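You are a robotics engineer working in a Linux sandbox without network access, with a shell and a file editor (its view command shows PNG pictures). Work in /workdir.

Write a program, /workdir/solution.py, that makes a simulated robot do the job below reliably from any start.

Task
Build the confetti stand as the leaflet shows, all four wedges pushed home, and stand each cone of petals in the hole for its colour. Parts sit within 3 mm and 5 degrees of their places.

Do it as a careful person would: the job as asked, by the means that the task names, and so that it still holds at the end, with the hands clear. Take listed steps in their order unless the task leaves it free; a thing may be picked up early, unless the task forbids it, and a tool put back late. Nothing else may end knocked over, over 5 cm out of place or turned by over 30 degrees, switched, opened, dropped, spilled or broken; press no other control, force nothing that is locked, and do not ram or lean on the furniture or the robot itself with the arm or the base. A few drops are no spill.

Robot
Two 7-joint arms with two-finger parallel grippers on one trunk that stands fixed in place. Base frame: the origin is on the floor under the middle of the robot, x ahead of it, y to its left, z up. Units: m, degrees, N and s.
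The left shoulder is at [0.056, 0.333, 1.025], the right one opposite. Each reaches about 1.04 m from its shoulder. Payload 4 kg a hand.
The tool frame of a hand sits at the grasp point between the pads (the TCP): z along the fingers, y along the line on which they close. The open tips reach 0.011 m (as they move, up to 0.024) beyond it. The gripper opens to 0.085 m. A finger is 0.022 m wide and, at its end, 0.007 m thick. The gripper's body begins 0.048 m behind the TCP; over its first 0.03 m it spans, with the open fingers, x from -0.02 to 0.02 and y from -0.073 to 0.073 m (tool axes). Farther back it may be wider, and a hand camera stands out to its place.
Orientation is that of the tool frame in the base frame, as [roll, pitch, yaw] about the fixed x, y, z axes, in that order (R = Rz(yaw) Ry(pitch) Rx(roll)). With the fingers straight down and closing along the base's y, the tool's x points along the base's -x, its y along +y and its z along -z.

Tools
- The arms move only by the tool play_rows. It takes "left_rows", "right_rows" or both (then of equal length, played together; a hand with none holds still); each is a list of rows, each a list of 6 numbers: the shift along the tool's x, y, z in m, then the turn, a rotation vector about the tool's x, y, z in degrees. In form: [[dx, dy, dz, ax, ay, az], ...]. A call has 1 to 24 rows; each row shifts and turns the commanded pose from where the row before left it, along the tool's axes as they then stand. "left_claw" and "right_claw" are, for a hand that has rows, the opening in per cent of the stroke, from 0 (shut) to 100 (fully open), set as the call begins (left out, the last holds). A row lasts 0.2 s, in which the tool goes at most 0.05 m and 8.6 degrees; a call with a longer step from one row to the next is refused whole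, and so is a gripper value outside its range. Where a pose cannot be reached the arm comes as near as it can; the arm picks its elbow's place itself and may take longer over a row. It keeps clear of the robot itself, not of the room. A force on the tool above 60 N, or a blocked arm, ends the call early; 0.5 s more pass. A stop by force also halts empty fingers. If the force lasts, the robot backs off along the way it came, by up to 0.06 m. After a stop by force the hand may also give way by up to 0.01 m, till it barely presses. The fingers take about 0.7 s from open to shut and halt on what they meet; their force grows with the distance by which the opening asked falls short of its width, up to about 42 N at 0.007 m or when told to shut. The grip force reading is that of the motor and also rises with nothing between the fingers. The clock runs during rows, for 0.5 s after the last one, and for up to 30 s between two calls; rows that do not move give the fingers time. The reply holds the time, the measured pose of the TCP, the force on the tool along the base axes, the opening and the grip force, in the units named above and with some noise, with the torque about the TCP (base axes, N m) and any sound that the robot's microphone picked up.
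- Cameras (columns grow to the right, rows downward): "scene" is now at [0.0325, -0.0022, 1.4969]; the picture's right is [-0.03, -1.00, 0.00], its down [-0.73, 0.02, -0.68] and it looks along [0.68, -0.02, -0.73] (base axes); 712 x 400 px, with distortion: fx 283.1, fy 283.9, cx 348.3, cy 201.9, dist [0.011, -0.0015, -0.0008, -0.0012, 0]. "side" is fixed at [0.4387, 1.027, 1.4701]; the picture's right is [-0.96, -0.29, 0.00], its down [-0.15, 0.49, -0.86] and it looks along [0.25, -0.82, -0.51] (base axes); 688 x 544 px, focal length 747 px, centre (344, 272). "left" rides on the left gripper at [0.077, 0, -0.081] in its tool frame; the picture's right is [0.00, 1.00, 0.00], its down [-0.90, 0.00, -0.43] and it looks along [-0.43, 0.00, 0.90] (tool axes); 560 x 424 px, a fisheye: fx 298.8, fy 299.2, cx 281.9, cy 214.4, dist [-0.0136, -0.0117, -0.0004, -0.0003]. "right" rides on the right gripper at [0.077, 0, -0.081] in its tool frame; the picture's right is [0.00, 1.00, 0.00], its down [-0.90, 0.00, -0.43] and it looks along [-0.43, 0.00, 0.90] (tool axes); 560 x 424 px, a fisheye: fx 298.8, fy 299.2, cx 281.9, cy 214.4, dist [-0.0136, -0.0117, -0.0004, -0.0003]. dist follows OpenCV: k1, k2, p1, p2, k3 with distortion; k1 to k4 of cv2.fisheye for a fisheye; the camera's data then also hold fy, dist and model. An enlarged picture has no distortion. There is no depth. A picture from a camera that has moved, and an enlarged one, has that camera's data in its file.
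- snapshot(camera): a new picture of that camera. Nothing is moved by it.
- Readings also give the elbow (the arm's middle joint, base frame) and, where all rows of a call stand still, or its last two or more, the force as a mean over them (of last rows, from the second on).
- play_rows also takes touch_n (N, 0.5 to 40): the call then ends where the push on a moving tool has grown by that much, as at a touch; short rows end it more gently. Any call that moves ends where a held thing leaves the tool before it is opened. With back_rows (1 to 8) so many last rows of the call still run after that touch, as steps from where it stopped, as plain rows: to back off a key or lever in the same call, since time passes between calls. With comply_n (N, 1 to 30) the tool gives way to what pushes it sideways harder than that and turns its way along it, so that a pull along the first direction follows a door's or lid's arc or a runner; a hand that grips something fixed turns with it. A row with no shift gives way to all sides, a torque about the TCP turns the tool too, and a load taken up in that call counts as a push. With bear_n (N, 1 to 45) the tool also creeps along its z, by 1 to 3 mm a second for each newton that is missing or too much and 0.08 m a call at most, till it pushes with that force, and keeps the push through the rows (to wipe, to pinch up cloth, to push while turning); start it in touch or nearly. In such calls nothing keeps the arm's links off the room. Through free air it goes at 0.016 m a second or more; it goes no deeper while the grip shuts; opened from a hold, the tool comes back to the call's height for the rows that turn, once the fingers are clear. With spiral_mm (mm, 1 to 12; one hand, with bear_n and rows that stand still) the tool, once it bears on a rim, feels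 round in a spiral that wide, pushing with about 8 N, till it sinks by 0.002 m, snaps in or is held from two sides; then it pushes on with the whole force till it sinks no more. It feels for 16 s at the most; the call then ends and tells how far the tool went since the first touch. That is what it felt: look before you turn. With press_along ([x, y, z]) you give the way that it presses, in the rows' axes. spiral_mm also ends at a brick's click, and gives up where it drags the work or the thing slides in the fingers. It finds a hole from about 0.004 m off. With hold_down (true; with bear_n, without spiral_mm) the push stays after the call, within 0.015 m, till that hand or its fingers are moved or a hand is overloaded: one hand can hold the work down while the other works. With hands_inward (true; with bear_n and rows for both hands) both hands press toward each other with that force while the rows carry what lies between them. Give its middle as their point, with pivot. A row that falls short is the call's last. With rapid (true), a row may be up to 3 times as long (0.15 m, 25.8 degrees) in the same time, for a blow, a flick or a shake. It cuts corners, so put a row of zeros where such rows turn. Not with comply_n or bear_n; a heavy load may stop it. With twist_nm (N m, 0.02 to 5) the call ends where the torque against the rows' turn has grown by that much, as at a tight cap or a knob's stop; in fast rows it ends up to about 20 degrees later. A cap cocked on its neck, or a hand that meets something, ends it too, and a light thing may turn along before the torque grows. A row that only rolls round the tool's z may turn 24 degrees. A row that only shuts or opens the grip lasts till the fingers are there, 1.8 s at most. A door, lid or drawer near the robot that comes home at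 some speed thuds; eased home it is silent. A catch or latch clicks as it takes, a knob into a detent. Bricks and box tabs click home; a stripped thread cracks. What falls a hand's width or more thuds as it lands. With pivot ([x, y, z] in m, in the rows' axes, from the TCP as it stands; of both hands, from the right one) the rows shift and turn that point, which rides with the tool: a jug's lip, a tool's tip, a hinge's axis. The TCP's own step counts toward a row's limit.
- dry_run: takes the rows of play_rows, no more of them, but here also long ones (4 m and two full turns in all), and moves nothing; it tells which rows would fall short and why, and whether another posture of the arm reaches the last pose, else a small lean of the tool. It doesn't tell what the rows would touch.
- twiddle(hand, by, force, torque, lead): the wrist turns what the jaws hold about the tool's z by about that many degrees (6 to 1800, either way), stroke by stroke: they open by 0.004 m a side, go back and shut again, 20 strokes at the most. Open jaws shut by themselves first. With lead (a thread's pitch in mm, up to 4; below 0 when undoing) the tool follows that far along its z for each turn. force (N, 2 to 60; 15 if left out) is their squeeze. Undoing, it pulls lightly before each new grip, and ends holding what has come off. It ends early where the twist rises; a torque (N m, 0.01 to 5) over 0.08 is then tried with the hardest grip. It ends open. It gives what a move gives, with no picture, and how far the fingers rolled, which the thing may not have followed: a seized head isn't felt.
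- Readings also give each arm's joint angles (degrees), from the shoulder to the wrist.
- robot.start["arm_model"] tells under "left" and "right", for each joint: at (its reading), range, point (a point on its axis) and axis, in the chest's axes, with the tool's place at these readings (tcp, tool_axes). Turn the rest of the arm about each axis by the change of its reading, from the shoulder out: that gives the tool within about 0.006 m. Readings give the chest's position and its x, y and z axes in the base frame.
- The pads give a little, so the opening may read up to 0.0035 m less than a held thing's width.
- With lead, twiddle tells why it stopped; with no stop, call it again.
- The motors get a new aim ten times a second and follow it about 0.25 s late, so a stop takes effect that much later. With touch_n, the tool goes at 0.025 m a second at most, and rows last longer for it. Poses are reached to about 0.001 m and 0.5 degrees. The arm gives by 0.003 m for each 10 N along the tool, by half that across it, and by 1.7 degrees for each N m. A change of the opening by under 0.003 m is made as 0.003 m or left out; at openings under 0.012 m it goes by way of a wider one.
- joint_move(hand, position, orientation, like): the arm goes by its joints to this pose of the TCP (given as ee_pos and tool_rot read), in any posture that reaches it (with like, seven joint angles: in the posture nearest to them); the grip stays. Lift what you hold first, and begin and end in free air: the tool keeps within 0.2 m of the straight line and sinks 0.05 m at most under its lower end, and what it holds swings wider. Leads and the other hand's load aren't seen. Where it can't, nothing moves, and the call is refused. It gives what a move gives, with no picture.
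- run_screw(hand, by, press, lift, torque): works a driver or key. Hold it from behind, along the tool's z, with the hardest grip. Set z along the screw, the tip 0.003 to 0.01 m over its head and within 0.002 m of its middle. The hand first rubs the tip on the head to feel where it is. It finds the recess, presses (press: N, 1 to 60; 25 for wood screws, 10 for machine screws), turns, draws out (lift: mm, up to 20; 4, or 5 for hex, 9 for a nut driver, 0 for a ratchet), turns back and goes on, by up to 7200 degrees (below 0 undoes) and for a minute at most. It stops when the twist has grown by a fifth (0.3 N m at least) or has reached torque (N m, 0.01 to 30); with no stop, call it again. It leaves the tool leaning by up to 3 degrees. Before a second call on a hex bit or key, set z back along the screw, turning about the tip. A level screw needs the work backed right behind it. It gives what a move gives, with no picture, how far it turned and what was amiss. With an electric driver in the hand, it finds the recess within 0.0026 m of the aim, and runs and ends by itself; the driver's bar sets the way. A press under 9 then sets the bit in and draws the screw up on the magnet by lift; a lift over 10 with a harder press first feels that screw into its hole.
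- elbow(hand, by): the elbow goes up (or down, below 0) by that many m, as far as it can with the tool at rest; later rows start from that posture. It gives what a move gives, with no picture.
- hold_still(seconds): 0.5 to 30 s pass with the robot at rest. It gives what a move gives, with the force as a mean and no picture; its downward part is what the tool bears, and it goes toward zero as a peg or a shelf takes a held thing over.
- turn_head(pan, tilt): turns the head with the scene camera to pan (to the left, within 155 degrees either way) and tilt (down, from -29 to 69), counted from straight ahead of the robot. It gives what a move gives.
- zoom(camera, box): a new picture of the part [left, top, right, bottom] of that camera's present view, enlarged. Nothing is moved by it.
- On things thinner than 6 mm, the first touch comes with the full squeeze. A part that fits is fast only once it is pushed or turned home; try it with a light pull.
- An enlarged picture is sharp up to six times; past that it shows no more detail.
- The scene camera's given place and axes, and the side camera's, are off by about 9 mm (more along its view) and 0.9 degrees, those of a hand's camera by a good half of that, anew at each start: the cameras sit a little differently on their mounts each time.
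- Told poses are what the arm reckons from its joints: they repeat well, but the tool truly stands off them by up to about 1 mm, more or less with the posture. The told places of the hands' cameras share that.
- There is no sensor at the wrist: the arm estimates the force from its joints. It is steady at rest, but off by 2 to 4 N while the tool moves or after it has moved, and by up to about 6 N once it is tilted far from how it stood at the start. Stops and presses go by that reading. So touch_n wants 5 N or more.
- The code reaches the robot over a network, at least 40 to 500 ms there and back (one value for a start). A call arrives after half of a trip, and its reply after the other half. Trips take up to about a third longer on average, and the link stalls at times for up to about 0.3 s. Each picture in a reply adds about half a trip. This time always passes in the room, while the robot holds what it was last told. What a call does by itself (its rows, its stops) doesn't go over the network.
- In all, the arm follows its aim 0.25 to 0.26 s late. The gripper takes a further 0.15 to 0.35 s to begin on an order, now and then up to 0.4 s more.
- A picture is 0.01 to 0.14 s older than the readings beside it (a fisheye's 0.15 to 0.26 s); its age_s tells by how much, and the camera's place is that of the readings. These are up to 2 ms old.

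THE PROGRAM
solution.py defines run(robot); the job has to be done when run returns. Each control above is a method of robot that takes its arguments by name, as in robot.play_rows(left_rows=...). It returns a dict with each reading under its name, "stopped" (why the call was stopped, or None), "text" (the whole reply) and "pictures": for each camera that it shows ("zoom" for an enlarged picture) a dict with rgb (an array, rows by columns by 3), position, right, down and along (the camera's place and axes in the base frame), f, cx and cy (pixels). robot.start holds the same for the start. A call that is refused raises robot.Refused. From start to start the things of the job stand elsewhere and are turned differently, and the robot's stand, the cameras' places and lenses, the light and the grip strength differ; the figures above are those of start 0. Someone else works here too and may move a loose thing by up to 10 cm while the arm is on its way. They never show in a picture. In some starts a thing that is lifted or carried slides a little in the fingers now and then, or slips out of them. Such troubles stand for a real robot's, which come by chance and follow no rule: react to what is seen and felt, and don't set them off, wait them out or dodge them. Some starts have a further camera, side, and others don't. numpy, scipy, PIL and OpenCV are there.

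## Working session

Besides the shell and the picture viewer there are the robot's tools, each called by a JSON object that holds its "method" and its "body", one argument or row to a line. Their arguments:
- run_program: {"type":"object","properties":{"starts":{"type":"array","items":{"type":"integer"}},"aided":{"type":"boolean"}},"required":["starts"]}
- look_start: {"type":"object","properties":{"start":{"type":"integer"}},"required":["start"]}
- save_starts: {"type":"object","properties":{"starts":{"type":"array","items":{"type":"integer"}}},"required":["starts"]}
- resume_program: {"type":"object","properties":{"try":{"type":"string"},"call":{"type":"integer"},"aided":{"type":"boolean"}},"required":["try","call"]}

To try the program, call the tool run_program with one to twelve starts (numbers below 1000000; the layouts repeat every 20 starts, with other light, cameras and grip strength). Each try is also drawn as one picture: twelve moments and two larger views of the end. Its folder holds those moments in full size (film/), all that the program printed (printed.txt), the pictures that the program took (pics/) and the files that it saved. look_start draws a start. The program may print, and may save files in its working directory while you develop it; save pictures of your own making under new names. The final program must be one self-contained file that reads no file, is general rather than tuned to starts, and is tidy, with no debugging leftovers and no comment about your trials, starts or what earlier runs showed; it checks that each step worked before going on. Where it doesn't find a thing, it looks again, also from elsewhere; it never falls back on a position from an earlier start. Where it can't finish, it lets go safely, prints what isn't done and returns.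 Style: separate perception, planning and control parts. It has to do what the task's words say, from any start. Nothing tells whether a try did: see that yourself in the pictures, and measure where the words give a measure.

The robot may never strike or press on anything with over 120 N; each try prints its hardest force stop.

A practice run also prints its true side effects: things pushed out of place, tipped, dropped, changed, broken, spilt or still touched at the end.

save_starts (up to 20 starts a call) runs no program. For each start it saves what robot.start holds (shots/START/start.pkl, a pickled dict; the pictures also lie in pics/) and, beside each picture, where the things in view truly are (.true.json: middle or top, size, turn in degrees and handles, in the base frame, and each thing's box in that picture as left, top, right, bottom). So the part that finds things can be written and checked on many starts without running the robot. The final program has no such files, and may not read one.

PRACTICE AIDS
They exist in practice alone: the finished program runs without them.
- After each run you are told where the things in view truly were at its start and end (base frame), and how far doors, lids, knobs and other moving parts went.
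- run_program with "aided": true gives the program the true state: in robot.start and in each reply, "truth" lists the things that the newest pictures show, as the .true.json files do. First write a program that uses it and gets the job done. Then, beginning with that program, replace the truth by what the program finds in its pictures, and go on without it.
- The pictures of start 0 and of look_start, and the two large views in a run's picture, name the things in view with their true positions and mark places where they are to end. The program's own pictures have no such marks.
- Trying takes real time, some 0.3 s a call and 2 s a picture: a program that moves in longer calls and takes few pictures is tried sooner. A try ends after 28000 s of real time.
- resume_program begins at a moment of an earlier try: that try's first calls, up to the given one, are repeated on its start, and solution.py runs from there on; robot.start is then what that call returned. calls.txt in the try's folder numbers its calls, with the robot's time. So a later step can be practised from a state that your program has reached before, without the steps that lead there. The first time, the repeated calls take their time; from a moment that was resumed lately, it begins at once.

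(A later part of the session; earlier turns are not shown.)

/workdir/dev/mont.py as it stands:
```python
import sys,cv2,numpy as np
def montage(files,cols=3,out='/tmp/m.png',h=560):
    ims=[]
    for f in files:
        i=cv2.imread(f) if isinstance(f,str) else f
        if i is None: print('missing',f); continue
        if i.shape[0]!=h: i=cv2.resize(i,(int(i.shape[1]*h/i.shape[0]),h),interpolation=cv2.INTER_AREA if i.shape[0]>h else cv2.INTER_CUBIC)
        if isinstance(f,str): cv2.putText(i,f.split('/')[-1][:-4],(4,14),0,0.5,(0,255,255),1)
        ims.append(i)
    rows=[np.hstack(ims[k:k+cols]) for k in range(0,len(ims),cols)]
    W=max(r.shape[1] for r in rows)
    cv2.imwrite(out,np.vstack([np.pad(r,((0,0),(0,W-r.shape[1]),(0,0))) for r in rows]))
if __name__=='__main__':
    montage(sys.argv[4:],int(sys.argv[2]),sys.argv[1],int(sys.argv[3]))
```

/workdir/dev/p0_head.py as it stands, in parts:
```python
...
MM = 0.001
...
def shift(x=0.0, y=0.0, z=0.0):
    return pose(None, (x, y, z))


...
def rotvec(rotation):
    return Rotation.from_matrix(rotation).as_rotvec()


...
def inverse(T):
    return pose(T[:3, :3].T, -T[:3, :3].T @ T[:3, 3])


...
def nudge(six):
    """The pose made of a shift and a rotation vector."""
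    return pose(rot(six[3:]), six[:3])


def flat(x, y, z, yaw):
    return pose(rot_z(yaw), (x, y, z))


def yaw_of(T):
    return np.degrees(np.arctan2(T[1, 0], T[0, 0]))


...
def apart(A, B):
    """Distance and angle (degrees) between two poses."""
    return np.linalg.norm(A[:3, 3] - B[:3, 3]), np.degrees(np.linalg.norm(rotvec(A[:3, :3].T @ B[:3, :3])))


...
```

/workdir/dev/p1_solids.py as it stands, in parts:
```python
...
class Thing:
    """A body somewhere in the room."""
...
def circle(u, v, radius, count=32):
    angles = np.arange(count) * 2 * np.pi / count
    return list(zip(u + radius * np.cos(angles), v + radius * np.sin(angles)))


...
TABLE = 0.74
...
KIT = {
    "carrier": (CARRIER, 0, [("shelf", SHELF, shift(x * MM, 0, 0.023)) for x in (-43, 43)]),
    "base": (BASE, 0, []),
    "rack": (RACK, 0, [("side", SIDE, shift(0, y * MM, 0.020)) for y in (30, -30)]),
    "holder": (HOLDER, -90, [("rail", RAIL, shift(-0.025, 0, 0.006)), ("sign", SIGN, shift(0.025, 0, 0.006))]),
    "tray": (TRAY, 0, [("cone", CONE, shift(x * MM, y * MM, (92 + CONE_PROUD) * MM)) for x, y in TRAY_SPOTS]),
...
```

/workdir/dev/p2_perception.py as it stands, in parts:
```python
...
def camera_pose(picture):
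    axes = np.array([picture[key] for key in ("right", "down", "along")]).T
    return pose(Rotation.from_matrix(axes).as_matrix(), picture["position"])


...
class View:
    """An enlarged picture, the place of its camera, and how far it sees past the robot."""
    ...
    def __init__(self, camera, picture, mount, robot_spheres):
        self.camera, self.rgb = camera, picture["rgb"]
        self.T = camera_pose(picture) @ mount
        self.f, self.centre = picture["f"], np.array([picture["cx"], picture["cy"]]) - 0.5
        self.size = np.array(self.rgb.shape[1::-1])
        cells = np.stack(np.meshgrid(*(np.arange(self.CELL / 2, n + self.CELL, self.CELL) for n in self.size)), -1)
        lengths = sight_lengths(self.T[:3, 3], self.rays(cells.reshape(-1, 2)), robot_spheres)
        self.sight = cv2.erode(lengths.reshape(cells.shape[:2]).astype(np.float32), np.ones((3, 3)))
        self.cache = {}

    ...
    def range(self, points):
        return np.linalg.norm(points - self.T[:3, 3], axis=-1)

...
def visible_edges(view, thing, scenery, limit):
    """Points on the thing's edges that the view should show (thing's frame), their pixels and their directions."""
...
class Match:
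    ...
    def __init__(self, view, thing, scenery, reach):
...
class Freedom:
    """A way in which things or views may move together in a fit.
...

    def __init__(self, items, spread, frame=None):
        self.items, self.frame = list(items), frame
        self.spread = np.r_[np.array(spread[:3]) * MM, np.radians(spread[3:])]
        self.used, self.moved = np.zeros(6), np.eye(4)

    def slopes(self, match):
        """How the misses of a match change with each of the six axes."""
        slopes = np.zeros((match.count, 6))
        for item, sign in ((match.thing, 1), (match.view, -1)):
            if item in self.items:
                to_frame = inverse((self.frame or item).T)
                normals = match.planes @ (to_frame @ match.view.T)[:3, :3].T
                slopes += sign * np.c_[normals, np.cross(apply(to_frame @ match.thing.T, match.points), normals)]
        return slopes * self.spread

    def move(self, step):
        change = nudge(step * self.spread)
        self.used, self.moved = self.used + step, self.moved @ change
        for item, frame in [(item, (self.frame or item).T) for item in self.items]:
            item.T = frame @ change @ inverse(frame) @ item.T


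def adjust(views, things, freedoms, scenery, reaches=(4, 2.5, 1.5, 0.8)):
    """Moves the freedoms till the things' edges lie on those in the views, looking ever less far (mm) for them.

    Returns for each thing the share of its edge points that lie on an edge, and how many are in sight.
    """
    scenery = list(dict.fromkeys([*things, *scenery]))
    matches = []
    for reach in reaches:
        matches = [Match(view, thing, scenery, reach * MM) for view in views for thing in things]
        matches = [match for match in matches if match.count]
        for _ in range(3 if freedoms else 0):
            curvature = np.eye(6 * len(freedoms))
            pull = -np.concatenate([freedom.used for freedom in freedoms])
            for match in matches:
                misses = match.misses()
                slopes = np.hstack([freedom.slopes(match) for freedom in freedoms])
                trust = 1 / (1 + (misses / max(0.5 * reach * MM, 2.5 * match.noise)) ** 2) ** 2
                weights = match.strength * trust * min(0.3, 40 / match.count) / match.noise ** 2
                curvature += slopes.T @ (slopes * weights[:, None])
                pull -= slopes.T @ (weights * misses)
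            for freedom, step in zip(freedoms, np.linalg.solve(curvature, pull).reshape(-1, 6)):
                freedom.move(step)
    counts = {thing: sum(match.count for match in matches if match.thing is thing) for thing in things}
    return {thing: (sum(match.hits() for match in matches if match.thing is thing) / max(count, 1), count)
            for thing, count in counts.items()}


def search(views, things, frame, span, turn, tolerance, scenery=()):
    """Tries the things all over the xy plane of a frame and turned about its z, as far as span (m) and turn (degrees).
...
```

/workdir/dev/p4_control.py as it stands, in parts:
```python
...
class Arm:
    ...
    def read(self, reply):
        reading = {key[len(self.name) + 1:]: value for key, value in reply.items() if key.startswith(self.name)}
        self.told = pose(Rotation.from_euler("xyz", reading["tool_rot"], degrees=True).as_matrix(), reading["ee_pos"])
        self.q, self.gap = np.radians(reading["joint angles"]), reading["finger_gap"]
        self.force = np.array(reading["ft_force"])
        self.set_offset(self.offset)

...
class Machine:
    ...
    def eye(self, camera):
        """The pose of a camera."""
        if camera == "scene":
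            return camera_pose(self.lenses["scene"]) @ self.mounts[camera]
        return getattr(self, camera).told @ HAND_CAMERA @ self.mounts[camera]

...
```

{"method": "run_program", "body": {
  "starts": [0,1,2,3],
  "aided": true
}}

```text
start 0: the program ran to its end; ended at 92 s after 42 calls; force stops 0; side effects: none; picture: runs/009_start0/film.png
truly, at the start (base frame, m): stand base middle [0.778, -0.018, 0.751], turned -90.0 degrees; stand side middle [0.74, -0.25, 0.845], turned -94.0 degrees; stand side middle [0.735, -0.309, 0.845], turned -94.0 degrees; front rail middle [0.702, -0.416, 0.761], turned -9.0 degrees; sign board middle [0.694, -0.466, 0.772], turned -9.0 degrees; cone shelf middle [0.532, -0.019, 0.758], turned -94.0 degrees; locking wedge middle [0.536, -0.241, 0.747], turned 102.0 degrees; locking wedge middle [0.52, -0.298, 0.747], turned -76.0 degrees; cone shelf middle [0.618, -0.025, 0.758], turned -94.0 degrees; locking wedge middle [0.58, -0.251, 0.747], turned 92.0 degrees; locking wedge middle [0.564, -0.299, 0.747], turned -114.0 degrees; confetti cone middle [0.63, 0.387, 0.802], turned -77.0 degrees; confetti cone middle [0.717, 0.334, 0.802], turned -27.0 degrees; confetti cone middle [0.56, 0.37, 0.802], turned 23.0 degrees; confetti cone middle [0.663, 0.247, 0.802], turned 73.0 degrees; confetti cone middle [0.787, 0.35, 0.802], turned 123.0 degrees
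truly, at the end (base frame, m): stand base middle [0.778, -0.018, 0.751], turned -90.0 degrees; stand side middle [0.74, -0.25, 0.845], turned -94.0 degrees; stand side middle [0.735, -0.309, 0.845], turned -94.0 degrees; front rail middle [0.702, -0.416, 0.761], turned -9.0 degrees; sign board middle [0.694, -0.466, 0.772], turned -9.0 degrees; cone shelf middle [0.532, -0.019, 0.758], turned -94.0 degrees; locking wedge middle [0.536, -0.241, 0.747], turned 102.0 degrees; locking wedge middle [0.52, -0.298, 0.747], turned -76.0 degrees; cone shelf middle [0.618, -0.025, 0.758], turned -94.0 degrees; locking wedge middle [0.58, -0.251, 0.747], turned 92.0 degrees; locking wedge middle [0.564, -0.299, 0.747], turned -114.0 degrees; confetti cone middle [0.63, 0.387, 0.802], turned -77.0 degrees; confetti cone middle [0.717, 0.334, 0.802], turned -27.0 degrees; confetti cone middle [0.56, 0.37, 0.802], turned 23.0 degrees; confetti cone middle [0.663, 0.247, 0.802], turned 73.0 degrees; confetti cone middle [0.787, 0.35, 0.802], turned 123.0 degrees
left 4 miss 0.9 mm 0.10 q [ -53.   22.   -5.   72.    2.   86. -132.] pred [ -54.   23.   -7.   72.    3.   86. -132.] None 1
left 10 miss 0.5 mm 0.46 q [-71.  26. -36.  71.  15.  88. -10.] pred [-69.  25. -33.  71.  13.  87.  -9.] None 2
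right 1 miss 0.7 mm 0.10 q [-10.  17. -46.  85.  12.  83. 144.] pred [-10.  17. -46.  85.  12.  83. 144.] None 3
right 10 miss 0.4 mm 0.42 q [ 70.  18.  64.  88. -16.  84.  30.] pred [  8.  13. -20.  86.   5.  82.   8.] None 4
left 9 miss 1.5 mm 0.51 q [-81.  -4. -51. 106. -15.  59.  34.] pred [-83.  -4. -53. 106. -15.  60.  35.] None 6
home [-17.  -4.   8. 107.  -9.  59.  29.] [-11.  -4.  13. 107.  -9.  58.  28.]
right 8 miss 0.8 mm 0.38 q [ 61. -19.  67. 108.  16.  60.   2.] pred [ 63. -20.  67. 108.  19.  60.  -1.] None 9
home [ -8.  -4.  16. 108.  -8.  58.  28.] [-11.  -4.  13. 107.  -9.  58.  28.]
right 12 miss 1.4 mm 0.66 q [-27.  40. -19. 102. -60.  50. 127.] pred [-12.  38.   3. 103. -70.  61. 134.] None 17
right 14 miss 1.0 mm 0.32 q [ 83.  41.  73.  89. -37.  54. -33.] pred [ 78.  35.  62.  88. -25.  50. -42.] None 21
right 15 miss 0.4 mm 0.25 q [ 39.  26.  32.  90. -37.  52.  84.] pred [ 38.  25.  32.  91. -37.  51.  84.] None 24
right 13 miss 0.6 mm 0.26 q [  95.   44.   39.  102.   44.   41. -115.] pred [114.  79.  95. 103. -49.  45. -36.] None 29
right 9 miss 1.1 mm 0.14 q [  7.   9.  -4. 130.  24.  15. -33.] pred [ 15.   9.   5. 130.  17.  14. -26.] None 32
right 7 miss 1.3 mm 0.14 q [-22.  -4.   4. 107. -10.  59.  30.] pred [-27.  -3.  -1. 107. -10.  59.  30.] None 33
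left 12 miss 1.2 mm 0.14 q [-25.  40. -20. 104. -61.  47. 128.] pred [-17.  38.  -8. 104. -67.  53. 132.] None 35
left 14 miss 1.1 mm 0.39 q [ 82.  42.  73.  86. -37.  56. -36.] pred [ 80.  38.  64.  85. -28.  53. -42.] None 38
left 15 miss 1.0 mm 0.46 q [ 41.  26.  32.  90. -36.  51.  81.] pred [ 40.  26.  32.  89. -37.  51.  82.] None 41
left 13 miss 1.0 mm 0.21 q [  95.   45.   38.   99.   42.   43. -114.] pred [113.  79.  95.  99. -47.  47. -40.] None 46
left 12 miss 1.1 mm 0.19 q [ -29.   30.  -45.  124.  142.   35. -135.] pred [ 59.  59.  94. 126.  56. -61. -89.] None 50
left 19 miss 0.8 mm 0.18 q [-56.  19. -67. 111.  39.  32. -32.] pred [-48.  14. -53. 112.  26.  28. -20.] None 54
left 6 miss 1.3 mm 0.42 q [-106.   23. -106.  106.   24.   62.   -5.] pred [-107.   22. -105.  105.   22.   61.   -3.] None 56
real 59.847838163375854

start 1: the program ran to its end; ended at 94 s after 42 calls; force stops 0; side effects: none; picture: runs/009_start1/film.png
truly, at the start (base frame, m): stand base middle [0.793, -0.015, 0.751], turned -85.0 degrees; stand side middle [0.77, -0.248, 0.845], turned -87.0 degrees; stand side middle [0.774, -0.308, 0.845], turned -87.0 degrees; front rail middle [0.712, -0.418, 0.761], turned -2.0 degrees; sign board middle [0.71, -0.468, 0.772], turned -2.0 degrees; cone shelf middle [0.54, -0.034, 0.758], turned -92.0 degrees; locking wedge middle [0.639, -0.295, 0.747], turned 91.0 degrees; locking wedge middle [0.596, -0.363, 0.747], turned -86.0 degrees; cone shelf middle [0.626, -0.037, 0.758], turned -92.0 degrees; locking wedge middle [0.544, -0.258, 0.747], turned 108.0 degrees; locking wedge middle [0.634, -0.351, 0.747], turned -104.0 degrees; confetti cone middle [0.618, 0.388, 0.802], turned -58.0 degrees; confetti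 cone middle [0.717, 0.364, 0.802], turned -8.0 degrees; confetti cone middle [0.557, 0.35, 0.802], turned 42.0 degrees; confetti cone middle [0.693, 0.265, 0.802], turned 92.0 degrees; confetti cone middle [0.778, 0.402, 0.802], turned 142.0 degrees
truly, at the end (base frame, m): stand base middle [0.793, -0.015, 0.751], turned -85.0 degrees; stand side middle [0.77, -0.248, 0.845], turned -87.0 degrees; stand side middle [0.774, -0.308, 0.845], turned -87.0 degrees; front rail middle [0.712, -0.418, 0.761], turned -2.0 degrees; sign board middle [0.71, -0.468, 0.772], turned -2.0 degrees; cone shelf middle [0.54, -0.034, 0.758], turned -92.0 degrees; locking wedge middle [0.639, -0.295, 0.747], turned 91.0 degrees; locking wedge middle [0.596, -0.363, 0.747], turned -86.0 degrees; cone shelf middle [0.626, -0.037, 0.758], turned -92.0 degrees; locking wedge middle [0.544, -0.258, 0.747], turned 108.0 degrees; locking wedge middle [0.634, -0.351, 0.747], turned -104.0 degrees; confetti cone middle [0.618, 0.388, 0.802], turned -58.0 degrees; confetti cone middle [0.717, 0.364, 0.802], turned -8.0 degrees; confetti cone middle [0.557, 0.35, 0.802], turned 42.0 degrees; confetti cone middle [0.693, 0.265, 0.802], turned 92.0 degrees; confetti cone middle [0.778, 0.402, 0.802], turned 142.0 degrees
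left 4 miss 0.5 mm 0.00 q [-37.  38. -73.  71.  36.  95. 152.] pred [-37.  38. -73.  71.  36.  95. 151.] None 1
left 10 miss 0.1 mm 0.30 q [ 28.  26.  48.  74. -19.  88.  46.] pred [-22.  26. -35.  72.  14.  87.  17.] None 2
right 4 miss 0.3 mm 0.17 q [ -3.  29. -41.  68.  19.  89. 146.] pred [ -3.  29. -41.  68.  19.  89. 145.] None 3
right 10 miss 0.2 mm 0.10 q [ 51.  30.  56.  70. -25.  91.  35.] pred [15. 25. -9. 69.  4. 87. 12.] None 4
left 6 miss 0.6 mm 0.43 q [ 33.  -8.  53. 108.  -1.  58.  21.] pred [ 36.  -9.  54. 108.   1.  58.  19.] None 5
home [ -5.  -4.  19. 108.  -7.  58.  26.] [-11.  -4.  13. 107.  -9.  58.  28.]
right 9 miss 0.7 mm 0.22 q [ 54. -15.  65. 108.  10.  58.   9.] pred [ 56. -16.  66. 108.  13.  59.   6.] None 8
home [-10.  -4.  15. 108.  -9.  58.  28.] [-11.  -4.  13. 107.  -9.  58.  28.]
right 12 miss 0.6 mm 0.17 q [-27.  40. -19. 103. -59.  49. 128.] pred [-14.  38.   1. 103. -69.  60. 134.] None 17
right 14 miss 0.9 mm 0.15 q [ 82.  41.  74.  88. -37.  55. -34.] pred [ 78.  35.  62.  88. -25.  51. -42.] None 20
right 15 miss 0.4 mm 0.23 q [ 39.  25.  32.  91. -38.  51.  84.] pred [ 39.  25.  32.  91. -37.  52.  84.] None 23
right 13 miss 0.7 mm 0.33 q [  94.   43.   38.  102.   45.   42. -116.] pred [114.  79.  96. 103. -50.  46. -36.] None 28
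right 9 miss 0.3 mm 0.33 q [  7.   9.  -4. 130.  23.  15. -32.] pred [ 15.   9.   5. 130.  17.  14. -26.] None 31
right 7 miss 1.2 mm 0.28 q [-22.  -4.   3. 107. -10.  59.  29.] pred [-27.  -3.  -1. 107. -10.  59.  30.] None 33
left 12 miss 1.8 mm 0.38 q [-25.  40. -20. 103. -61.  47. 128.] pred [ -9.  38.   5. 104. -73.  60. 135.] None 35
left 14 miss 0.7 mm 0.26 q [ 83.  42.  73.  86. -37.  56. -36.] pred [ 80.  38.  64.  86. -28.  53. -42.] None 39
left 15 miss 0.6 mm 0.19 q [ 41.  26.  32.  90. -37.  51.  82.] pred [ 41.  26.  32.  90. -37.  51.  82.] None 42
left 13 miss 1.5 mm 0.35 q [  94.   45.   36.   98.   43.   44. -115.] pred [113.  79.  95.  99. -47.  47. -40.] None 46
left 12 miss 1.8 mm 0.28 q [ -30.   31.  -48.  124.  139.   36. -132.] pred [ 59.  59.  94. 127.  56. -61. -89.] None 51
left 14 miss 0.5 mm 0.38 q [-53.  16. -60. 112.  32.  29. -26.] pred [-51.  15. -58. 112.  30.  29. -24.] None 55
left 6 miss 1.0 mm 0.39 q [-110.   18. -104.  106.   17.   59.    3.] pred [-114.   15. -103.  105.   11.   58.    9.] None 57
real 60.207478046417236

start 2: the program ran to its end; ended at 94 s after 42 calls; force stops 0; side effects: none; picture: runs/009_start2/film.png
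truly, at the start (base frame, m): stand base middle [0.781, -0.011, 0.751], turned -88.0 degrees; stand side middle [0.769, -0.25, 0.845], turned -85.0 degrees; stand side middle [0.775, -0.31, 0.845], turned -85.0 degrees; front rail middle [0.672, -0.404, 0.761], turned -8.0 degrees; sign board middle [0.665, -0.454, 0.772], turned -8.0 degrees; cone shelf middle [0.542, -0.048, 0.758], turned -89.0 degrees; locking wedge middle [0.512, -0.256, 0.747], turned 105.0 degrees; locking wedge middle [0.549, -0.334, 0.747], turned -109.0 degrees; cone shelf middle [0.628, -0.047, 0.758], turned -89.0 degrees; locking wedge middle [0.643, -0.303, 0.747], turned 86.0 degrees; locking wedge middle [0.589, -0.271, 0.747], turned -120.0 degrees; confetti cone middle [0.61, 0.387, 0.802], turned -67.0 degrees; confetti cone middle [0.704, 0.348, 0.802], turned -17.0 degrees; confetti cone middle [0.544, 0.359, 0.802], turned 33.0 degrees; confetti cone middle [0.665, 0.254, 0.802], turned 83.0 degrees; confetti cone middle [0.771, 0.376, 0.802], turned 133.0 degrees
truly, at the end (base frame, m): stand base middle [0.781, -0.011, 0.751], turned -88.0 degrees; stand side middle [0.769, -0.25, 0.845], turned -85.0 degrees; stand side middle [0.775, -0.31, 0.845], turned -85.0 degrees; front rail middle [0.672, -0.404, 0.761], turned -8.0 degrees; sign board middle [0.665, -0.454, 0.772], turned -8.0 degrees; cone shelf middle [0.542, -0.048, 0.758], turned -89.0 degrees; locking wedge middle [0.512, -0.256, 0.747], turned 105.0 degrees; locking wedge middle [0.549, -0.334, 0.747], turned -109.0 degrees; cone shelf middle [0.628, -0.047, 0.758], turned -89.0 degrees; locking wedge middle [0.643, -0.303, 0.747], turned 86.0 degrees; locking wedge middle [0.589, -0.271, 0.747],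 turned -120.0 degrees; confetti cone middle [0.61, 0.387, 0.802], turned -67.0 degrees; confetti cone middle [0.704, 0.348, 0.802], turned -17.0 degrees; confetti cone middle [0.544, 0.359, 0.802], turned 33.0 degrees; confetti cone middle [0.665, 0.254, 0.802], turned 83.0 degrees; confetti cone middle [0.771, 0.376, 0.802], turned 133.0 degrees
left 3 miss 0.9 mm 0.14 q [ -9.  18. -27.  81.   8.  83. 162.] pred [ -9.  18. -27.  81.   8.  83. 162.] None 1
left 10 miss 0.3 mm 0.36 q [ 56.  26.  72.  83. -25.  88.  32.] pred [11. 16.  1. 81. -0. 83.  8.] None 2
right 1 miss 0.1 mm 0.10 q [ 13.  20. -25.  77.   9.  84. 142.] pred [ 13.  20. -25.  77.   9.  84. 143.] None 3
right 10 miss 0.6 mm 0.33 q [ 70.  26.  65.  79. -24.  89.  30.] pred [30. 18.  1. 78. -0. 84.  8.] None 4
left 7 miss 0.8 mm 0.19 q [ 84.  11. 125. 108. -24.  64.  48.] pred [ 88.  10. 127. 108. -23.  63.  46.] None 5
home [-10.  -4.  15. 107.  -8.  58.  28.] [-11.  -4.  13. 107.  -9.  58.  28.]
right 10 miss 0.9 mm 0.10 q [ 64. -21.  67. 108.  21.  61.  -2.] pred [ 66. -23.  67. 108.  23.  61.  -4.] None 10
home [ -7.  -4.  16. 107.  -8.  58.  27.] [-11.  -4.  13. 107.  -9.  58.  28.]
right 12 miss 1.8 mm 0.47 q [-27.  40. -19. 103. -60.  50. 129.] pred [-12.  38.   3. 103. -70.  61. 134.] None 18
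right 14 miss 0.9 mm 0.32 q [ 82.  41.  74.  88. -37.  55. -33.] pred [ 78.  36.  62.  88. -26.  51. -42.] None 22
right 15 miss 0.4 mm 0.35 q [ 39.  26.  32.  90. -38.  52.  84.] pred [ 39.  25.  32.  91. -38.  51.  85.] None 25
right 13 miss 0.7 mm 0.12 q [  95.   44.   38.  102.   44.   41. -116.] pred [114.  79.  96. 103. -50.  46. -36.] None 29
right 9 miss 0.6 mm 0.40 q [  7.   9.  -4. 130.  23.  15. -32.] pred [ 15.   9.   5. 130.  17.  14. -26.] None 32
right 7 miss 0.5 mm 0.28 q [-23.  -3.   3. 107. -10.  59.  29.] pred [-27.  -3.  -2. 107. -10.  59.  30.] None 34
left 12 miss 0.8 mm 0.24 q [-25.  40. -20. 104. -61.  47. 128.] pred [-12.  38.   0. 104. -71.  58. 134.] None 36
left 14 miss 1.0 mm 0.26 q [ 83.  43.  74.  86. -38.  56. -35.] pred [ 80.  38.  65.  86. -28.  53. -42.] None 39
left 15 miss 0.9 mm 0.33 q [ 40.  26.  31.  89. -36.  52.  81.] pred [ 41.  26.  33.  90. -37.  51.  82.] None 42
left 13 miss 0.2 mm 0.25 q [  95.   45.   38.   98.   42.   44. -114.] pred [113.  79.  95.  99. -47.  47. -40.] None 46
left 12 miss 1.2 mm 0.26 q [ -29.   30.  -46.  124.  140.   35. -133.] pred [ 59.  59.  94. 127.  56. -61. -89.] None 50
left 14 miss 0.5 mm 0.14 q [-52.  16. -58. 112.  30.  29. -24.] pred [-50.  15. -56. 112.  28.  28. -23.] None 54
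left 6 miss 0.9 mm 0.22 q [-113.   16. -103.  106.   13.   58.    7.] pred [-117.   12. -103.  106.    7.   58.   14.] None 56
real 59.50502586364746

start 3: the program ran to its end; ended at 91 s after 41 calls; force stops 0; side effects: none; picture: runs/009_start3/film.png
truly, at the start (base frame, m): stand base middle [0.783, -0.019, 0.751], turned -87.0 degrees; stand side middle [0.721, -0.242, 0.845], turned -84.0 degrees; stand side middle [0.727, -0.302, 0.845], turned -84.0 degrees; front rail middle [0.703, -0.404, 0.761], turned -12.0 degrees; sign board middle [0.693, -0.453, 0.772], turned -12.0 degrees; cone shelf middle [0.528, 0.0, 0.758], turned -88.0 degrees; locking wedge middle [0.515, -0.245, 0.747], turned 88.0 degrees; locking wedge middle [0.527, -0.3, 0.747], turned -96.0 degrees; cone shelf middle [0.614, 0.003, 0.758], turned -88.0 degrees; locking wedge middle [0.574, -0.253, 0.747], turned 82.0 degrees; locking wedge middle [0.563, -0.311, 0.747], turned -92.0 degrees; confetti cone middle [0.681, 0.438, 0.802], turned -119.0 degrees; confetti cone middle [0.708, 0.34, 0.802], turned -69.0 degrees; confetti cone middle [0.618, 0.473, 0.802], turned -19.0 degrees; confetti cone middle [0.61, 0.312, 0.802], turned 31.0 degrees; confetti cone middle [0.771, 0.304, 0.802], turned 81.0 degrees
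truly, at the end (base frame, m): stand base middle [0.783, -0.019, 0.751], turned -87.0 degrees; stand side middle [0.721, -0.242, 0.845], turned -84.0 degrees; stand side middle [0.727, -0.302, 0.845], turned -84.0 degrees; front rail middle [0.703, -0.404, 0.761], turned -12.0 degrees; sign board middle [0.693, -0.453, 0.772], turned -12.0 degrees; cone shelf middle [0.528, 0.0, 0.758], turned -88.0 degrees; locking wedge middle [0.515, -0.245, 0.747], turned 88.0 degrees; locking wedge middle [0.527, -0.3, 0.747], turned -96.0 degrees; cone shelf middle [0.614, 0.003, 0.758], turned -88.0 degrees; locking wedge middle [0.574, -0.253, 0.747], turned 82.0 degrees; locking wedge middle [0.563, -0.311, 0.747], turned -92.0 degrees; confetti cone middle [0.681, 0.438, 0.802], turned -119.0 degrees; confetti cone middle [0.708, 0.34, 0.802], turned -69.0 degrees; confetti cone middle [0.618, 0.473, 0.802], turned -19.0 degrees; confetti cone middle [0.61, 0.312, 0.802], turned 31.0 degrees; confetti cone middle [0.771, 0.304, 0.802], turned 81.0 degrees
left 1 miss 0.4 mm 0.00 q [-28.  22. -53.  82.  17.  84. 155.] pred [-28.  22. -53.  82.  17.  85. 155.] None 1
left 10 miss 0.9 mm 0.42 q [ 52.  20.  63.  85. -18.  85.  36.] pred [ -8.  16. -21.  83.   6.  82.  11.] None 2
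right 4 miss 0.6 mm 0.14 q [  1.  32. -41.  64.  20.  90. 143.] pred [  1.  32. -41.  64.  20.  91. 143.] None 3
right 10 miss 0.4 mm 0.29 q [ 47.  31.  46.  66. -22.  92.  32.] pred [17. 27. -9. 65.  4. 88. 12.] None 5
left 6 miss 0.9 mm 0.20 q [ 52. -14.  64. 109.  10.  58.   9.] pred [ 55. -15.  65. 108.  11.  59.   8.] None 6
home [-10.  -4.  15. 108.  -8.  58.  28.] [-11.  -4.  13. 107.  -9.  58.  28.]
right 10 miss 0.5 mm 0.39 q [ 45. -11.  61. 108.   4.  58.  15.] pred [ 48. -12.  62. 108.   6.  58.  13.] None 9
home [-10.  -4.  15. 107.  -9.  59.  28.] [-11.  -4.  13. 107.  -9.  58.  28.]
right 12 miss 0.5 mm 0.50 q [-27.  40. -19. 103. -59.  49. 127.] pred [-14.  38.   1. 103. -69.  59. 134.] None 17
right 14 miss 0.9 mm 0.45 q [ 82.  40.  73.  89. -37.  54. -33.] pred [ 78.  35.  62.  88. -25.  50. -42.] None 21
right 15 miss 1.1 mm 0.29 q [ 37.  25.  30.  91. -37.  51.  84.] pred [ 38.  25.  31.  91. -37.  51.  84.] None 24
right 13 miss 1.2 mm 0.31 q [  95.   44.   39.  102.   44.   41. -116.] pred [114.  78.  95. 103. -49.  45. -36.] None 29
right 9 miss 0.6 mm 0.37 q [  4.   9.  -6. 130.  24.  14. -32.] pred [ 15.   9.   5. 130.  17.  14. -26.] None 32
right 7 miss 1.3 mm 0.67 q [-27.  -3.  -0. 107. -11.  59.  31.] pred [-31.  -3.  -5. 107. -10.  59.  30.] None 34
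left 12 miss 0.8 mm 0.27 q [-25.  40. -20. 104. -61.  47. 128.] pred [-12.  38.   0. 104. -71.  58. 134.] None 36
left 14 miss 1.6 mm 0.29 q [ 83.  43.  74.  86. -38.  57. -35.] pred [ 80.  38.  64.  86. -28.  53. -42.] None 39
left 15 miss 0.2 mm 0.30 q [ 42.  27.  34.  90. -38.  52.  82.] pred [ 42.  27.  34.  90. -38.  52.  83.] None 42
left 13 miss 14.2 mm 6.32 q [  96.   43.   42.  103.   42.   36. -108.] pred [113.  79.  95.  99. -48.  48. -39.] None 47
the left arm did not get there: it fell short 3
left 11 miss 2.6 mm 0.44 q [ -31.   31.  -50.  124.  138.   37. -131.] pred [ 59.  56.  91. 127.  55. -58. -86.] None 50
left 14 miss 0.5 mm 0.35 q [-55.  17. -63. 112.  34.  30. -28.] pred [-52.  16. -59. 112.  31.  29. -25.] None 54
left 6 miss 1.3 mm 0.30 q [-108.   21. -104.  106.   21.   60.   -1.] pred [-111.   18. -104.  106.   16.   59.    4.] None 56
real 60.13088870048523
```

```bash
cd /workdir/dev; cat > off.py <<'E'
"""offline: load the program's parts and saved views"""
import pickle,glob,json,sys,time,os,copy
for _f in sorted(glob.glob('/workdir/dev/p[0-9]*_*.py')): exec(compile(open(_f).read(),_f,'exec'))
from mont import montage
np.set_printoptions(suppress=True,precision=3,linewidth=170)
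def mkview(d):
    v=View.__new__(View); v.__dict__.update(d); v.cache={}; return v
def survey(f):
    o=pickle.load(open(f,'rb'))
    return {k:(mkview(v) if k not in('scene','truth') else v) for k,v in o.items()}
def draw(v,things,scale=1,scenery=(),limit=1500):
    im=cv2.resize(v.rgb[:,:,::-1],None,fx=scale,fy=scale,interpolation=cv2.INTER_CUBIC)
    for t in things:
        for u in visible_edges(v,t,[*things,*scenery],limit)[1]:
            cv2.circle(im,tuple(np.round(((u+0.5)*scale-0.5)*16).astype(int).tolist()),8,(0,255,0),-1,cv2.LINE_AA,4)
    return im
E
python3 - <<'E'
from off import *
ims=[]
for s in (1,3):
    o=survey(f'../runs/009_start{s}/survey.pkl')
    for k in ['table','right0','right1','right3','hwedges','hleaf','htray']:
        v=o[k]; im=v.rgb[:,:,::-1].copy(); m=cv2.resize(np.isfinite(v.sight).astype(np.uint8),None,fx=6,fy=6,interpolation=0)[:im.shape[0],:im.shape[1]]
        cv2.drawContours(im,cv2.findContours(m,cv2.RETR_LIST,cv2.CHAIN_APPROX_NONE)[0],-1,(0,255,0),1); ims.append(im)
montage(ims,7,'/tmp/a.png',290)
E
```

```text
(no output)
```

View /tmp/a.png

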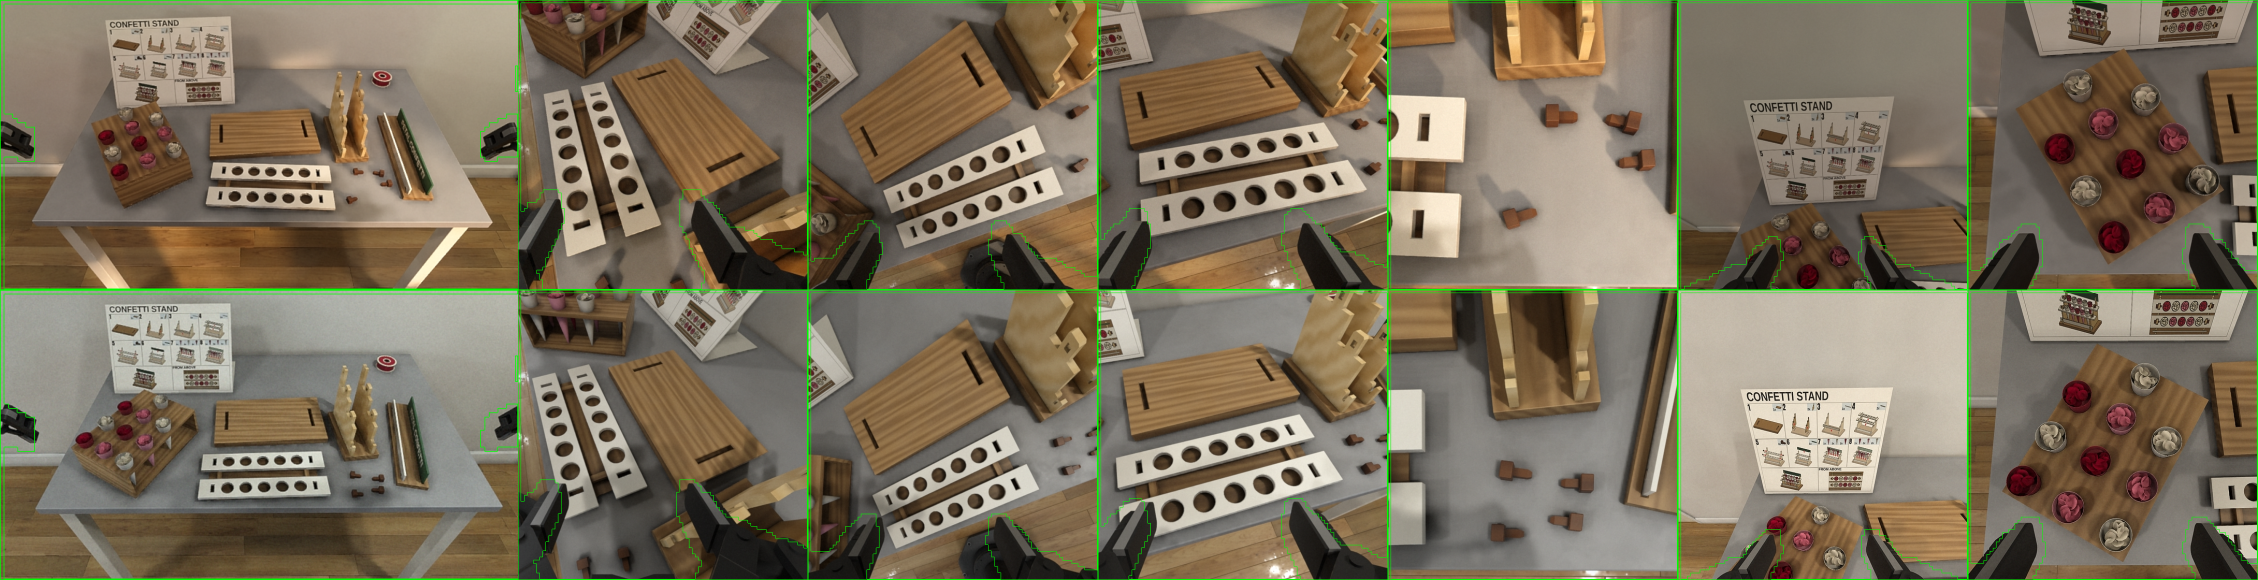

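```bash
cd /workdir/dev; python3 - <<'E'
s=open('p2_perception.py').read()
old=s[s.index("    def __init__(self, items, spread, frame=None):"):s.index("    def slopes(self, match):")]
new='''    def __init__(self, items, spread, frame=None):
        self.items, self.frame, self.moved = list(items), frame, np.eye(4)
        self.expect(spread)

    def expect(self, spread):
        self.spread = np.r_[np.array(spread[:3]) * MM, np.radians(spread[3:])]

    def used(self):
        """How far it has moved, counted in spreads."""
        return np.r_[self.moved[:3, 3], rotvec(self.moved[:3, :3])] / np.where(self.spread > 0, self.spread, np.inf)

'''
s=s.replace(old,new)
s=s.replace('''    def move(self, step):
        change = nudge(step * self.spread)
        self.used, self.moved = self.used + step, self.moved @ change
''','''    def move(self, change):
        self.moved = self.moved @ change
''').replace("freedom.used for","freedom.used() for").replace("freedom.move(step)","freedom.move(nudge(step * freedom.spread))")
s=s.replace("        self.T = camera_pose(picture) @ mount\n","        self.told = camera_pose(picture)\n        self.T = self.told @ mount\n")
open('p2_perception.py','w').write(s)
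E
cat > p2b_finding.py <<'E'


# ======================================================================================
# Perception: finding the things
# ======================================================================================

ON_TABLE = (20, 20, 0.3, 0.05, 0.05, 8)              # spreads for Freedom
ARM_ERROR = (0.6, 0.6, 0.6, 0.07, 0.07, 0.07)
TABLE_SPOTS = [(x, y) for x in (0.64, 0.94) for y in (-0.45, -0.15, 0.15, 0.45)]


def move_all(things, move):
    for thing in things:
        thing.T = move @ thing.T


def overall(support):
    """The share of all edge points in sight that lie on an edge."""
    return sum(share * count for share, count in support.values()) / (sum(count for _, count in support.values()) + 20)


def locate(views, things, spots, span, turn, tolerance, scenery=(), spread=ON_TABLE):
    """Moves things that stand together to where the views show them, if the first is within span of one of the spots.

    Returns the share of their edges that the views bear out there.
    """
    frames, found = [thing.T for thing in things], []

    def put(move):
        for thing, T in zip(things, frames):
            thing.T = move @ T

    for spot in spots:
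        to_spot = shift(*(np.asarray(spot)[:2] - frames[0][:2, 3]))
        put(to_spot)
        centre = shift(*things[0].T[:3, 3])
        found += [(score, move @ to_spot) for score, move in search(views, things, centre, span, turn, tolerance, scenery)]
    tried = []
    for _, move in sorted(found, key=lambda entry: -entry[0]):
        gaps = [apart(move @ frames[0], other @ frames[0]) for _, other in tried]
        if len(tried) < 4 and all(distance > 2.5 * tolerance or angle > 25 for distance, angle in gaps):
            put(move)
            centre, size = shift(*things[0].T[:3, 3]), things[0].shape.radius
            move_all(things, search(views, things, centre, 1.2 * tolerance, np.degrees(1.6 * tolerance / size),
                                    0.3 * tolerance, scenery)[0][1])
            support = adjust(views, things, [Freedom(things, spread, things[0])], scenery,
                             np.array([0.6, 0.4, 0.25, 0.15]) * tolerance / MM)
            tried.append((overall(support), things[0].T @ inverse(frames[0])))
    share, move = max(tried, key=lambda entry: entry[0])
    put(move)
    return share


def calibrate(views, groups, scenery):
    """Finds how each camera sits on its mount from views of the same groups of things, which it places as well."""
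    things = [thing for group in groups for thing in group]
    hand_views = [view for view in views if view.camera != "scene"]
    stations = [Freedom([view], (20, 20, 20, 2, 2, 2)) for view in hand_views]
    for view, station in zip(hand_views, stations):
        for span, turn, tolerance in ((0.042, 3, 0.006), (0.008, 1.5, 0.002)):
            move = search([view], things, shift(*things[0].T[:3, 3]), span, turn, tolerance, scenery)[0][1]
            station.move(inverse(view.T) @ inverse(move) @ view.T)
        adjust([view], things, [station], scenery, (7, 5, 3.5, 2.5, 1.5))
        station.expect(ARM_ERROR)
    mounts = {view.camera: np.eye(4) for view in views}
    for _ in range(2):
        cameras = {camera: Freedom([view for view in views if view.camera == camera], (10, 10, 10, 1, 1, 1))
                   for camera in mounts}
        places = [Freedom(group, (30, 30, 0, 0, 0, 3), group[0]) for group in groups]
        play = [Freedom([thing], (0.4, 0.4, 0.1, 0, 0, 0.15)) for group in groups for thing in group[1:]]
        support = adjust(views, things, [*cameras.values(), *stations, *places, *play], scenery, (2.5, 1.5, 0.8))
        mounts = {camera: mounts[camera] @ freedom.moved for camera, freedom in cameras.items()}
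        for view in views:
            view.T = view.told @ mounts[view.camera]
        stations = [Freedom([view], ARM_ERROR) for view in hand_views]
    return mounts, overall(support)
E
cat >> off.py <<'E'
_mk=mkview
def mkview(d):
    v=_mk(d)
    if not hasattr(v,'told'): v.told=v.T.copy()
    return v
def group(name):
    shape,yaw,parts=KIT[name]; T=flat(0,0,TABLE+(0.022 if name=='base' else 0),yaw)
    return [Thing(name,shape,T)]+[Thing(n,s,T@p) for n,s,p in parts]
E
cat > t1.py <<'E'
from off import *
ims=[]
for s in map(int,sys.argv[1:]):
    o=survey(f'../runs/009_start{s}/survey.pkl'); G={}
    for n in KIT:
        t=time.time(); g=G[n]=group(n)
        sh=locate([o['table']],g,TABLE_SPOTS,0.16,45,0.008,spread=(20,20,8,0.8,0.8,5))
        print(s,n,'%.2f'%sh,g[0].T[:3,3],'%.1f'%yaw_of(g[0].T),'%.1fs'%(time.time()-t))
    ims.append(draw(o['table'],[t for g in G.values() for t in g],1.5))
    pickle.dump({n:g[0].T for n,g in G.items()},open(f'/tmp/g{s}.pkl','wb'))
montage(ims,2,'/tmp/a.png',560)
E
python3 t1.py 0 1 2 3
```

```text
0 carrier 0.65 [ 0.565 -0.026  0.735] -3.8 3.7s
0 base 0.79 [ 0.768 -0.023  0.757] 0.2 4.3s
0 rack 0.74 [ 0.73  -0.285  0.733] -4.6 4.3s
0 holder 0.71 [ 0.677 -0.438  0.747] -99.9 2.9s
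0 tray 0.74 [0.673 0.321 0.735] 13.3 6.7s
1 carrier 0.68 [ 0.587 -0.033  0.731] -2.2 3.7s
1 base 0.86 [ 0.798 -0.014  0.755] 4.8 3.7s
1 rack 0.70 [ 0.778 -0.278  0.732] 3.0 3.9s
1 holder 0.77 [ 0.701 -0.435  0.747] -93.3 2.6s
1 tray 0.70 [0.692 0.347 0.733] 31.3 6.4s
2 carrier 0.73 [ 0.595 -0.053  0.744] -0.1 3.7s
2 base 0.86 [ 0.791 -0.02   0.768] 1.1 3.7s
2 rack 0.72 [ 0.783 -0.289  0.744] 4.5 4.0s
2 holder 0.75 [ 0.673 -0.435  0.747] -98.9 2.6s
2 tray 0.79 [0.684 0.327 0.746] 21.9 6.3s
3 carrier 0.66 [ 0.577 -0.015  0.748] 1.6 3.4s
3 base 0.89 [ 0.789 -0.035  0.772] 3.1 3.6s
3 rack 0.73 [ 0.734 -0.29   0.748] 6.3 3.9s
3 holder 0.69 [ 0.703 -0.444  0.753] -101.6 2.8s
3 tray 0.75 [0.681 0.34  0.748] -29.3 6.3s
```

```bash
cd /workdir/dev; cat > t2.py <<'E'
from off import *
def six(T): return np.r_[T[:3,3]*1000,np.degrees(rotvec(T[:3,:3]))].round(2)
for s in map(int,sys.argv[1:]):
  for subset in ('0123','013','023'):
    o=survey(f'../runs/009_start{s}/survey.pkl'); Ts=pickle.load(open(f'/tmp/g{s}.pkl','rb')); G={}
    for n in KIT:
        G[n]=group(n); T=Ts[n]; move_all(G[n],flat(*T[:2,3],G[n][0].T[2,3],yaw_of(T))@inverse(G[n][0].T))
    al=[t for g in G.values() for t in g]; t=time.time()
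    # start the scene camera where the carrier says it is
    m0=np.eye(4); sv=[o['table'],o['mid']]
    f=Freedom(sv,(10,10,10,1,1,1)); two=G['carrier']+G['base']
    adjust(sv,two,[f,*[Freedom(G[n],(30,30,0,0,0,3),G[n][0]) for n in('carrier','base')]],al,(8,6,4,2.5,1.5))
    for v in sv: v.told=v.T
    hv=[o[h+i] for h in('right','left') for i in subset if h+i in o]
    mounts,sh=calibrate(sv+hv,[G['carrier'],G['base']],al)
    mounts['scene']=f.moved@mounts['scene']
    print(s,subset,'%.2f %.1fs'%(sh,time.time()-t),*[(k[0],six(v)) for k,v in mounts.items()])
    if subset=='0123':
        print('    est',[(t.middle*1000).round(1) for t in two[1:]],'\n    true',[t['centre'] for t in o['truth'] if t['name'] in('cone shelf','stand base')])
        pickle.dump((mounts,{n:g[0].T for n,g in G.items()}),open(f'/tmp/c{s}.pkl','wb'))
E
python3 t2.py 0 1 2 3; python3 -c "
import pickle;from off import *
c=pickle.load(open('cal004.pkl','rb'))
for k,T in c.items(): print(k,np.r_[T[:3,3]*1000,np.degrees(rotvec(T[:3,:3]))].round(2))"
```

```text
0 0123 0.00 3.9s ('s', array([-5.54,  8.31, -9.2 ,  1.15,  0.04, -0.44])) ('r', array([-3.68, -1.77,  7.85,  0.44,  0.24, -0.1 ])) ('l', array([ 4.21,  7.69, -4.07, -0.16, -0.58, -0.58]))
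    est [array([526. , -20.3, 758.4]), array([622.5, -25.5, 758.4]), array([781.1, -18.4, 751. ])] 
    true [[0.778, -0.018, 0.751], [0.532, -0.019, 0.758], [0.618, -0.025, 0.758]]
0 013 0.00 2.8s ('s', array([-4.47,  7.86, -8.98,  1.13, -0.04, -0.42])) ('r', array([-3.14, -2.04,  8.15,  0.45,  0.1 , -0.07])) ('l', array([ 2.99,  7.01, -4.02, -0.22, -0.41, -0.56]))
0 023 0.00 2.8s ('s', array([ -8.81,   8.22, -10.82,   1.01,   0.34,  -0.12])) ('r', array([-7.8 , -3.84,  4.28,  0.04,  0.69,  0.25])) ('l', array([ 5.4 ,  6.89, -3.83, -0.16, -0.54, -0.13]))
1 0123 0.01 3.6s ('s', array([  5.49, -19.75,  10.61,  -1.22,  -0.21,  -0.09])) ('r', array([-1.44, -5.56, 13.31, -0.23, -0.83, -0.63])) ('l', array([-0.54, -3.32, 10.82, -0.31, -0.08,  0.19]))
    est [array([559.3, -33.9, 758.5]), array([607. , -37.4, 758.5]), array([787.3, -15. , 751. ])] 
    true [[0.793, -0.015, 0.751], [0.54, -0.034, 0.758], [0.626, -0.037, 0.758]]
1 013 0.01 2.8s ('s', array([  3.69, -19.16,  10.1 ,  -1.2 ,  -0.08,  -0.02])) ('r', array([-2.7 , -5.33, 12.79, -0.24, -0.61, -0.48])) ('l', array([ 0.04, -2.8 , 10.74, -0.29, -0.2 ,  0.27]))
1 023 0.01 2.8s ('s', array([  6.43, -17.97,   9.08,  -1.15,  -0.28,  -0.24])) ('r', array([-3.91, -6.31,  6.34, -0.54,  0.06, -0.42])) ('l', array([-0.82, -2.13,  9.76, -0.2 ,  0.13,  0.04]))
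2 0123 0.00 3.7s ('s', array([  1.19,  28.2 , -11.  ,   0.97,  -0.5 ,  -0.16])) ('r', array([ 1.86,  6.28,  1.78,  1.79, -0.39,  0.25])) ('l', array([ 5.16,  3.54,  3.33,  0.53, -0.41,  0.21]))
    est [array([544.9, -46.5, 758.5]), array([622.4, -46. , 758.5]), array([781.4, -11.7, 751. ])] 
    true [[0.781, -0.011, 0.751], [0.542, -0.048, 0.758], [0.628, -0.047, 0.758]]
2 013 0.00 2.9s ('s', array([-8.59, 27.78, -9.24,  1.06,  0.05,  0.55])) ('r', array([-0.47,  2.57,  7.88,  0.97, -0.57,  0.72])) ('l', array([-3.18,  1.12,  1.71,  0.44,  0.63,  1.3 ]))
2 023 0.00 3.0s ('s', array([  2.3 ,  28.87, -12.56,   0.93,  -0.56,  -0.02])) ('r', array([-7.7 ,  1.92,  0.92,  0.51,  0.1 ,  0.38])) ('l', array([ 2.03, -4.05,  5.  ,  0.17, -0.18,  0.13]))
3 0123 0.01 3.4s ('s', array([-10.44,  24.33,  -0.07,   0.87,  -0.21,   0.51])) ('r', array([-8.05,  3.94, -3.82,  0.51,  0.56,  0.05])) ('l', array([ 6.99, -0.  ,  9.52,  0.2 , -1.18, -0.13]))
    est [array([533.1,  -0.3, 758.5]), array([610.9,   1.4, 758.5]), array([786.4, -20.6, 751. ])] 
    true [[0.783, -0.019, 0.751], [0.528, 0.0, 0.758], [0.614, 0.003, 0.758]]
3 013 0.01 2.5s ('s', array([ 7.85, 24.09, -1.92,  0.67, -0.02,  0.36])) ('r', array([ 7.8 , -3.51,  0.73, -0.01, -0.63, -0.67])) ('l', array([ 8.97,  4.53, 12.2 ,  0.61, -0.75, -0.2 ]))
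3 023 0.01 2.6s ('s', array([-1.62, 23.76, -0.39,  0.8 , -0.12,  0.47])) ('r', array([-5.09,  2.32, -2.9 ,  0.58,  0.48, -0.01])) ('l', array([11.86, -2.51, 11.49,  0.37, -1.91,  0.24]))
r [-0.61 -5.53 10.12 -0.12 -0.23  0.02]Traceback (most recent call last):
  File "<string>", line 4, in <module>
    for k,T in c.items(): print(k,np.r_[T[:3,3]*1000,np.degrees(rotvec(T[:3,:3]))].round(2))
                                        ~^^^^^^
TypeError: list indices must be integers or slices, not tuple
```

```bash
cd /workdir/dev; cat > t3.py <<'E'
from off import *
def six(T): return np.r_[T[:3,3]*1000,np.degrees(rotvec(T[:3,:3]))].round(2)
s=0
o=survey(f'../runs/009_start{s}/survey.pkl'); Ts=pickle.load(open(f'/tmp/g{s}.pkl','rb')); G={}
for n in KIT:
    G[n]=group(n); T=Ts[n]; move_all(G[n],flat(*T[:2,3],G[n][0].T[2,3],yaw_of(T))@inverse(G[n][0].T))
al=[t for g in G.values() for t in g]
sv=[o['table'],o['mid']]
f=Freedom(sv,(10,10,10,1,1,1)); two=G['carrier']+G['base']
print(overall(adjust(sv,two,[f,*[Freedom(G[n],(30,30,0,0,0,3),G[n][0]) for n in('carrier','base')]],al,(8,6,4,2.5,1.5))),six(f.moved))
ims=[draw(o['mid'],two)]
for k in ['right0','right1','right3','left0','left1']:
    view=o[k]; station=Freedom([view], (20, 20, 20, 2, 2, 2))
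    for span, turn, tolerance in ((0.042, 3, 0.006), (0.008, 1.5, 0.002)):
        sc,move = search([view], two, shift(*two[0].T[:3, 3]), span, turn, tolerance, al)[0]
        station.move(inverse(view.T) @ inverse(move) @ view.T); print(k,sc,six(station.moved))
    print(overall(adjust([view], two, [station], al, (7, 5, 3.5, 2.5, 1.5))),six(station.moved))
    ims.append(draw(view,two))
montage(ims,3,'/tmp/a.png',450)
E
python3 t3.py
```

```text
0.75397485 [ 0.04 -2.36 -2.77  0.12 -0.01 -0.02]
right0 0.47617386348211943 [-7.7  -3.1   1.77  0.    0.    0.  ]
right0 0.1759233628100122 [-9.15  3.05 -1.52  0.01  0.24  0.44]
0.75564855 [-8.04 -0.02  7.71 -0.08 -0.14  0.18]
right1 0.48365919506964994 [ 2.37  5.51 -0.29  0.    0.    0.  ]
right1 0.17138685634480186 [ 9.54  2.34 -1.87  0.    0.    0.  ]
0.8576395 [ 5.41  0.61  8.99 -0.1  -0.25  0.26]
right3 0.4379673281101265 [ 5.8  -1.36  0.74  0.    0.    0.  ]
right3 0.31538813278592864 [ 4.26  3.24 -1.7   0.   -0.23 -0.44]
0.8173401 [ 3.74  0.99  6.96 -0.07 -0.05  0.19]
left0 0.5289604337082296 [ 9.21  8.63 -4.55  0.    0.    0.  ]
left0 0.3278800800218055 [ 8.02  6.36 -3.35 -0.    0.    0.  ]
0.83683765 [ 9.45  4.76 -0.6  -0.35 -0.18 -0.16]
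left1 0.553840047121048 [-1.81 18.88  0.41  0.    0.    0.  ]
left1 0.48069034168376257 [ 0.77 17.85  0.91  0.    0.    0.  ]
0.8586777 [ 1.07 14.11 -0.85 -0.49 -0.14 -0.11]
```

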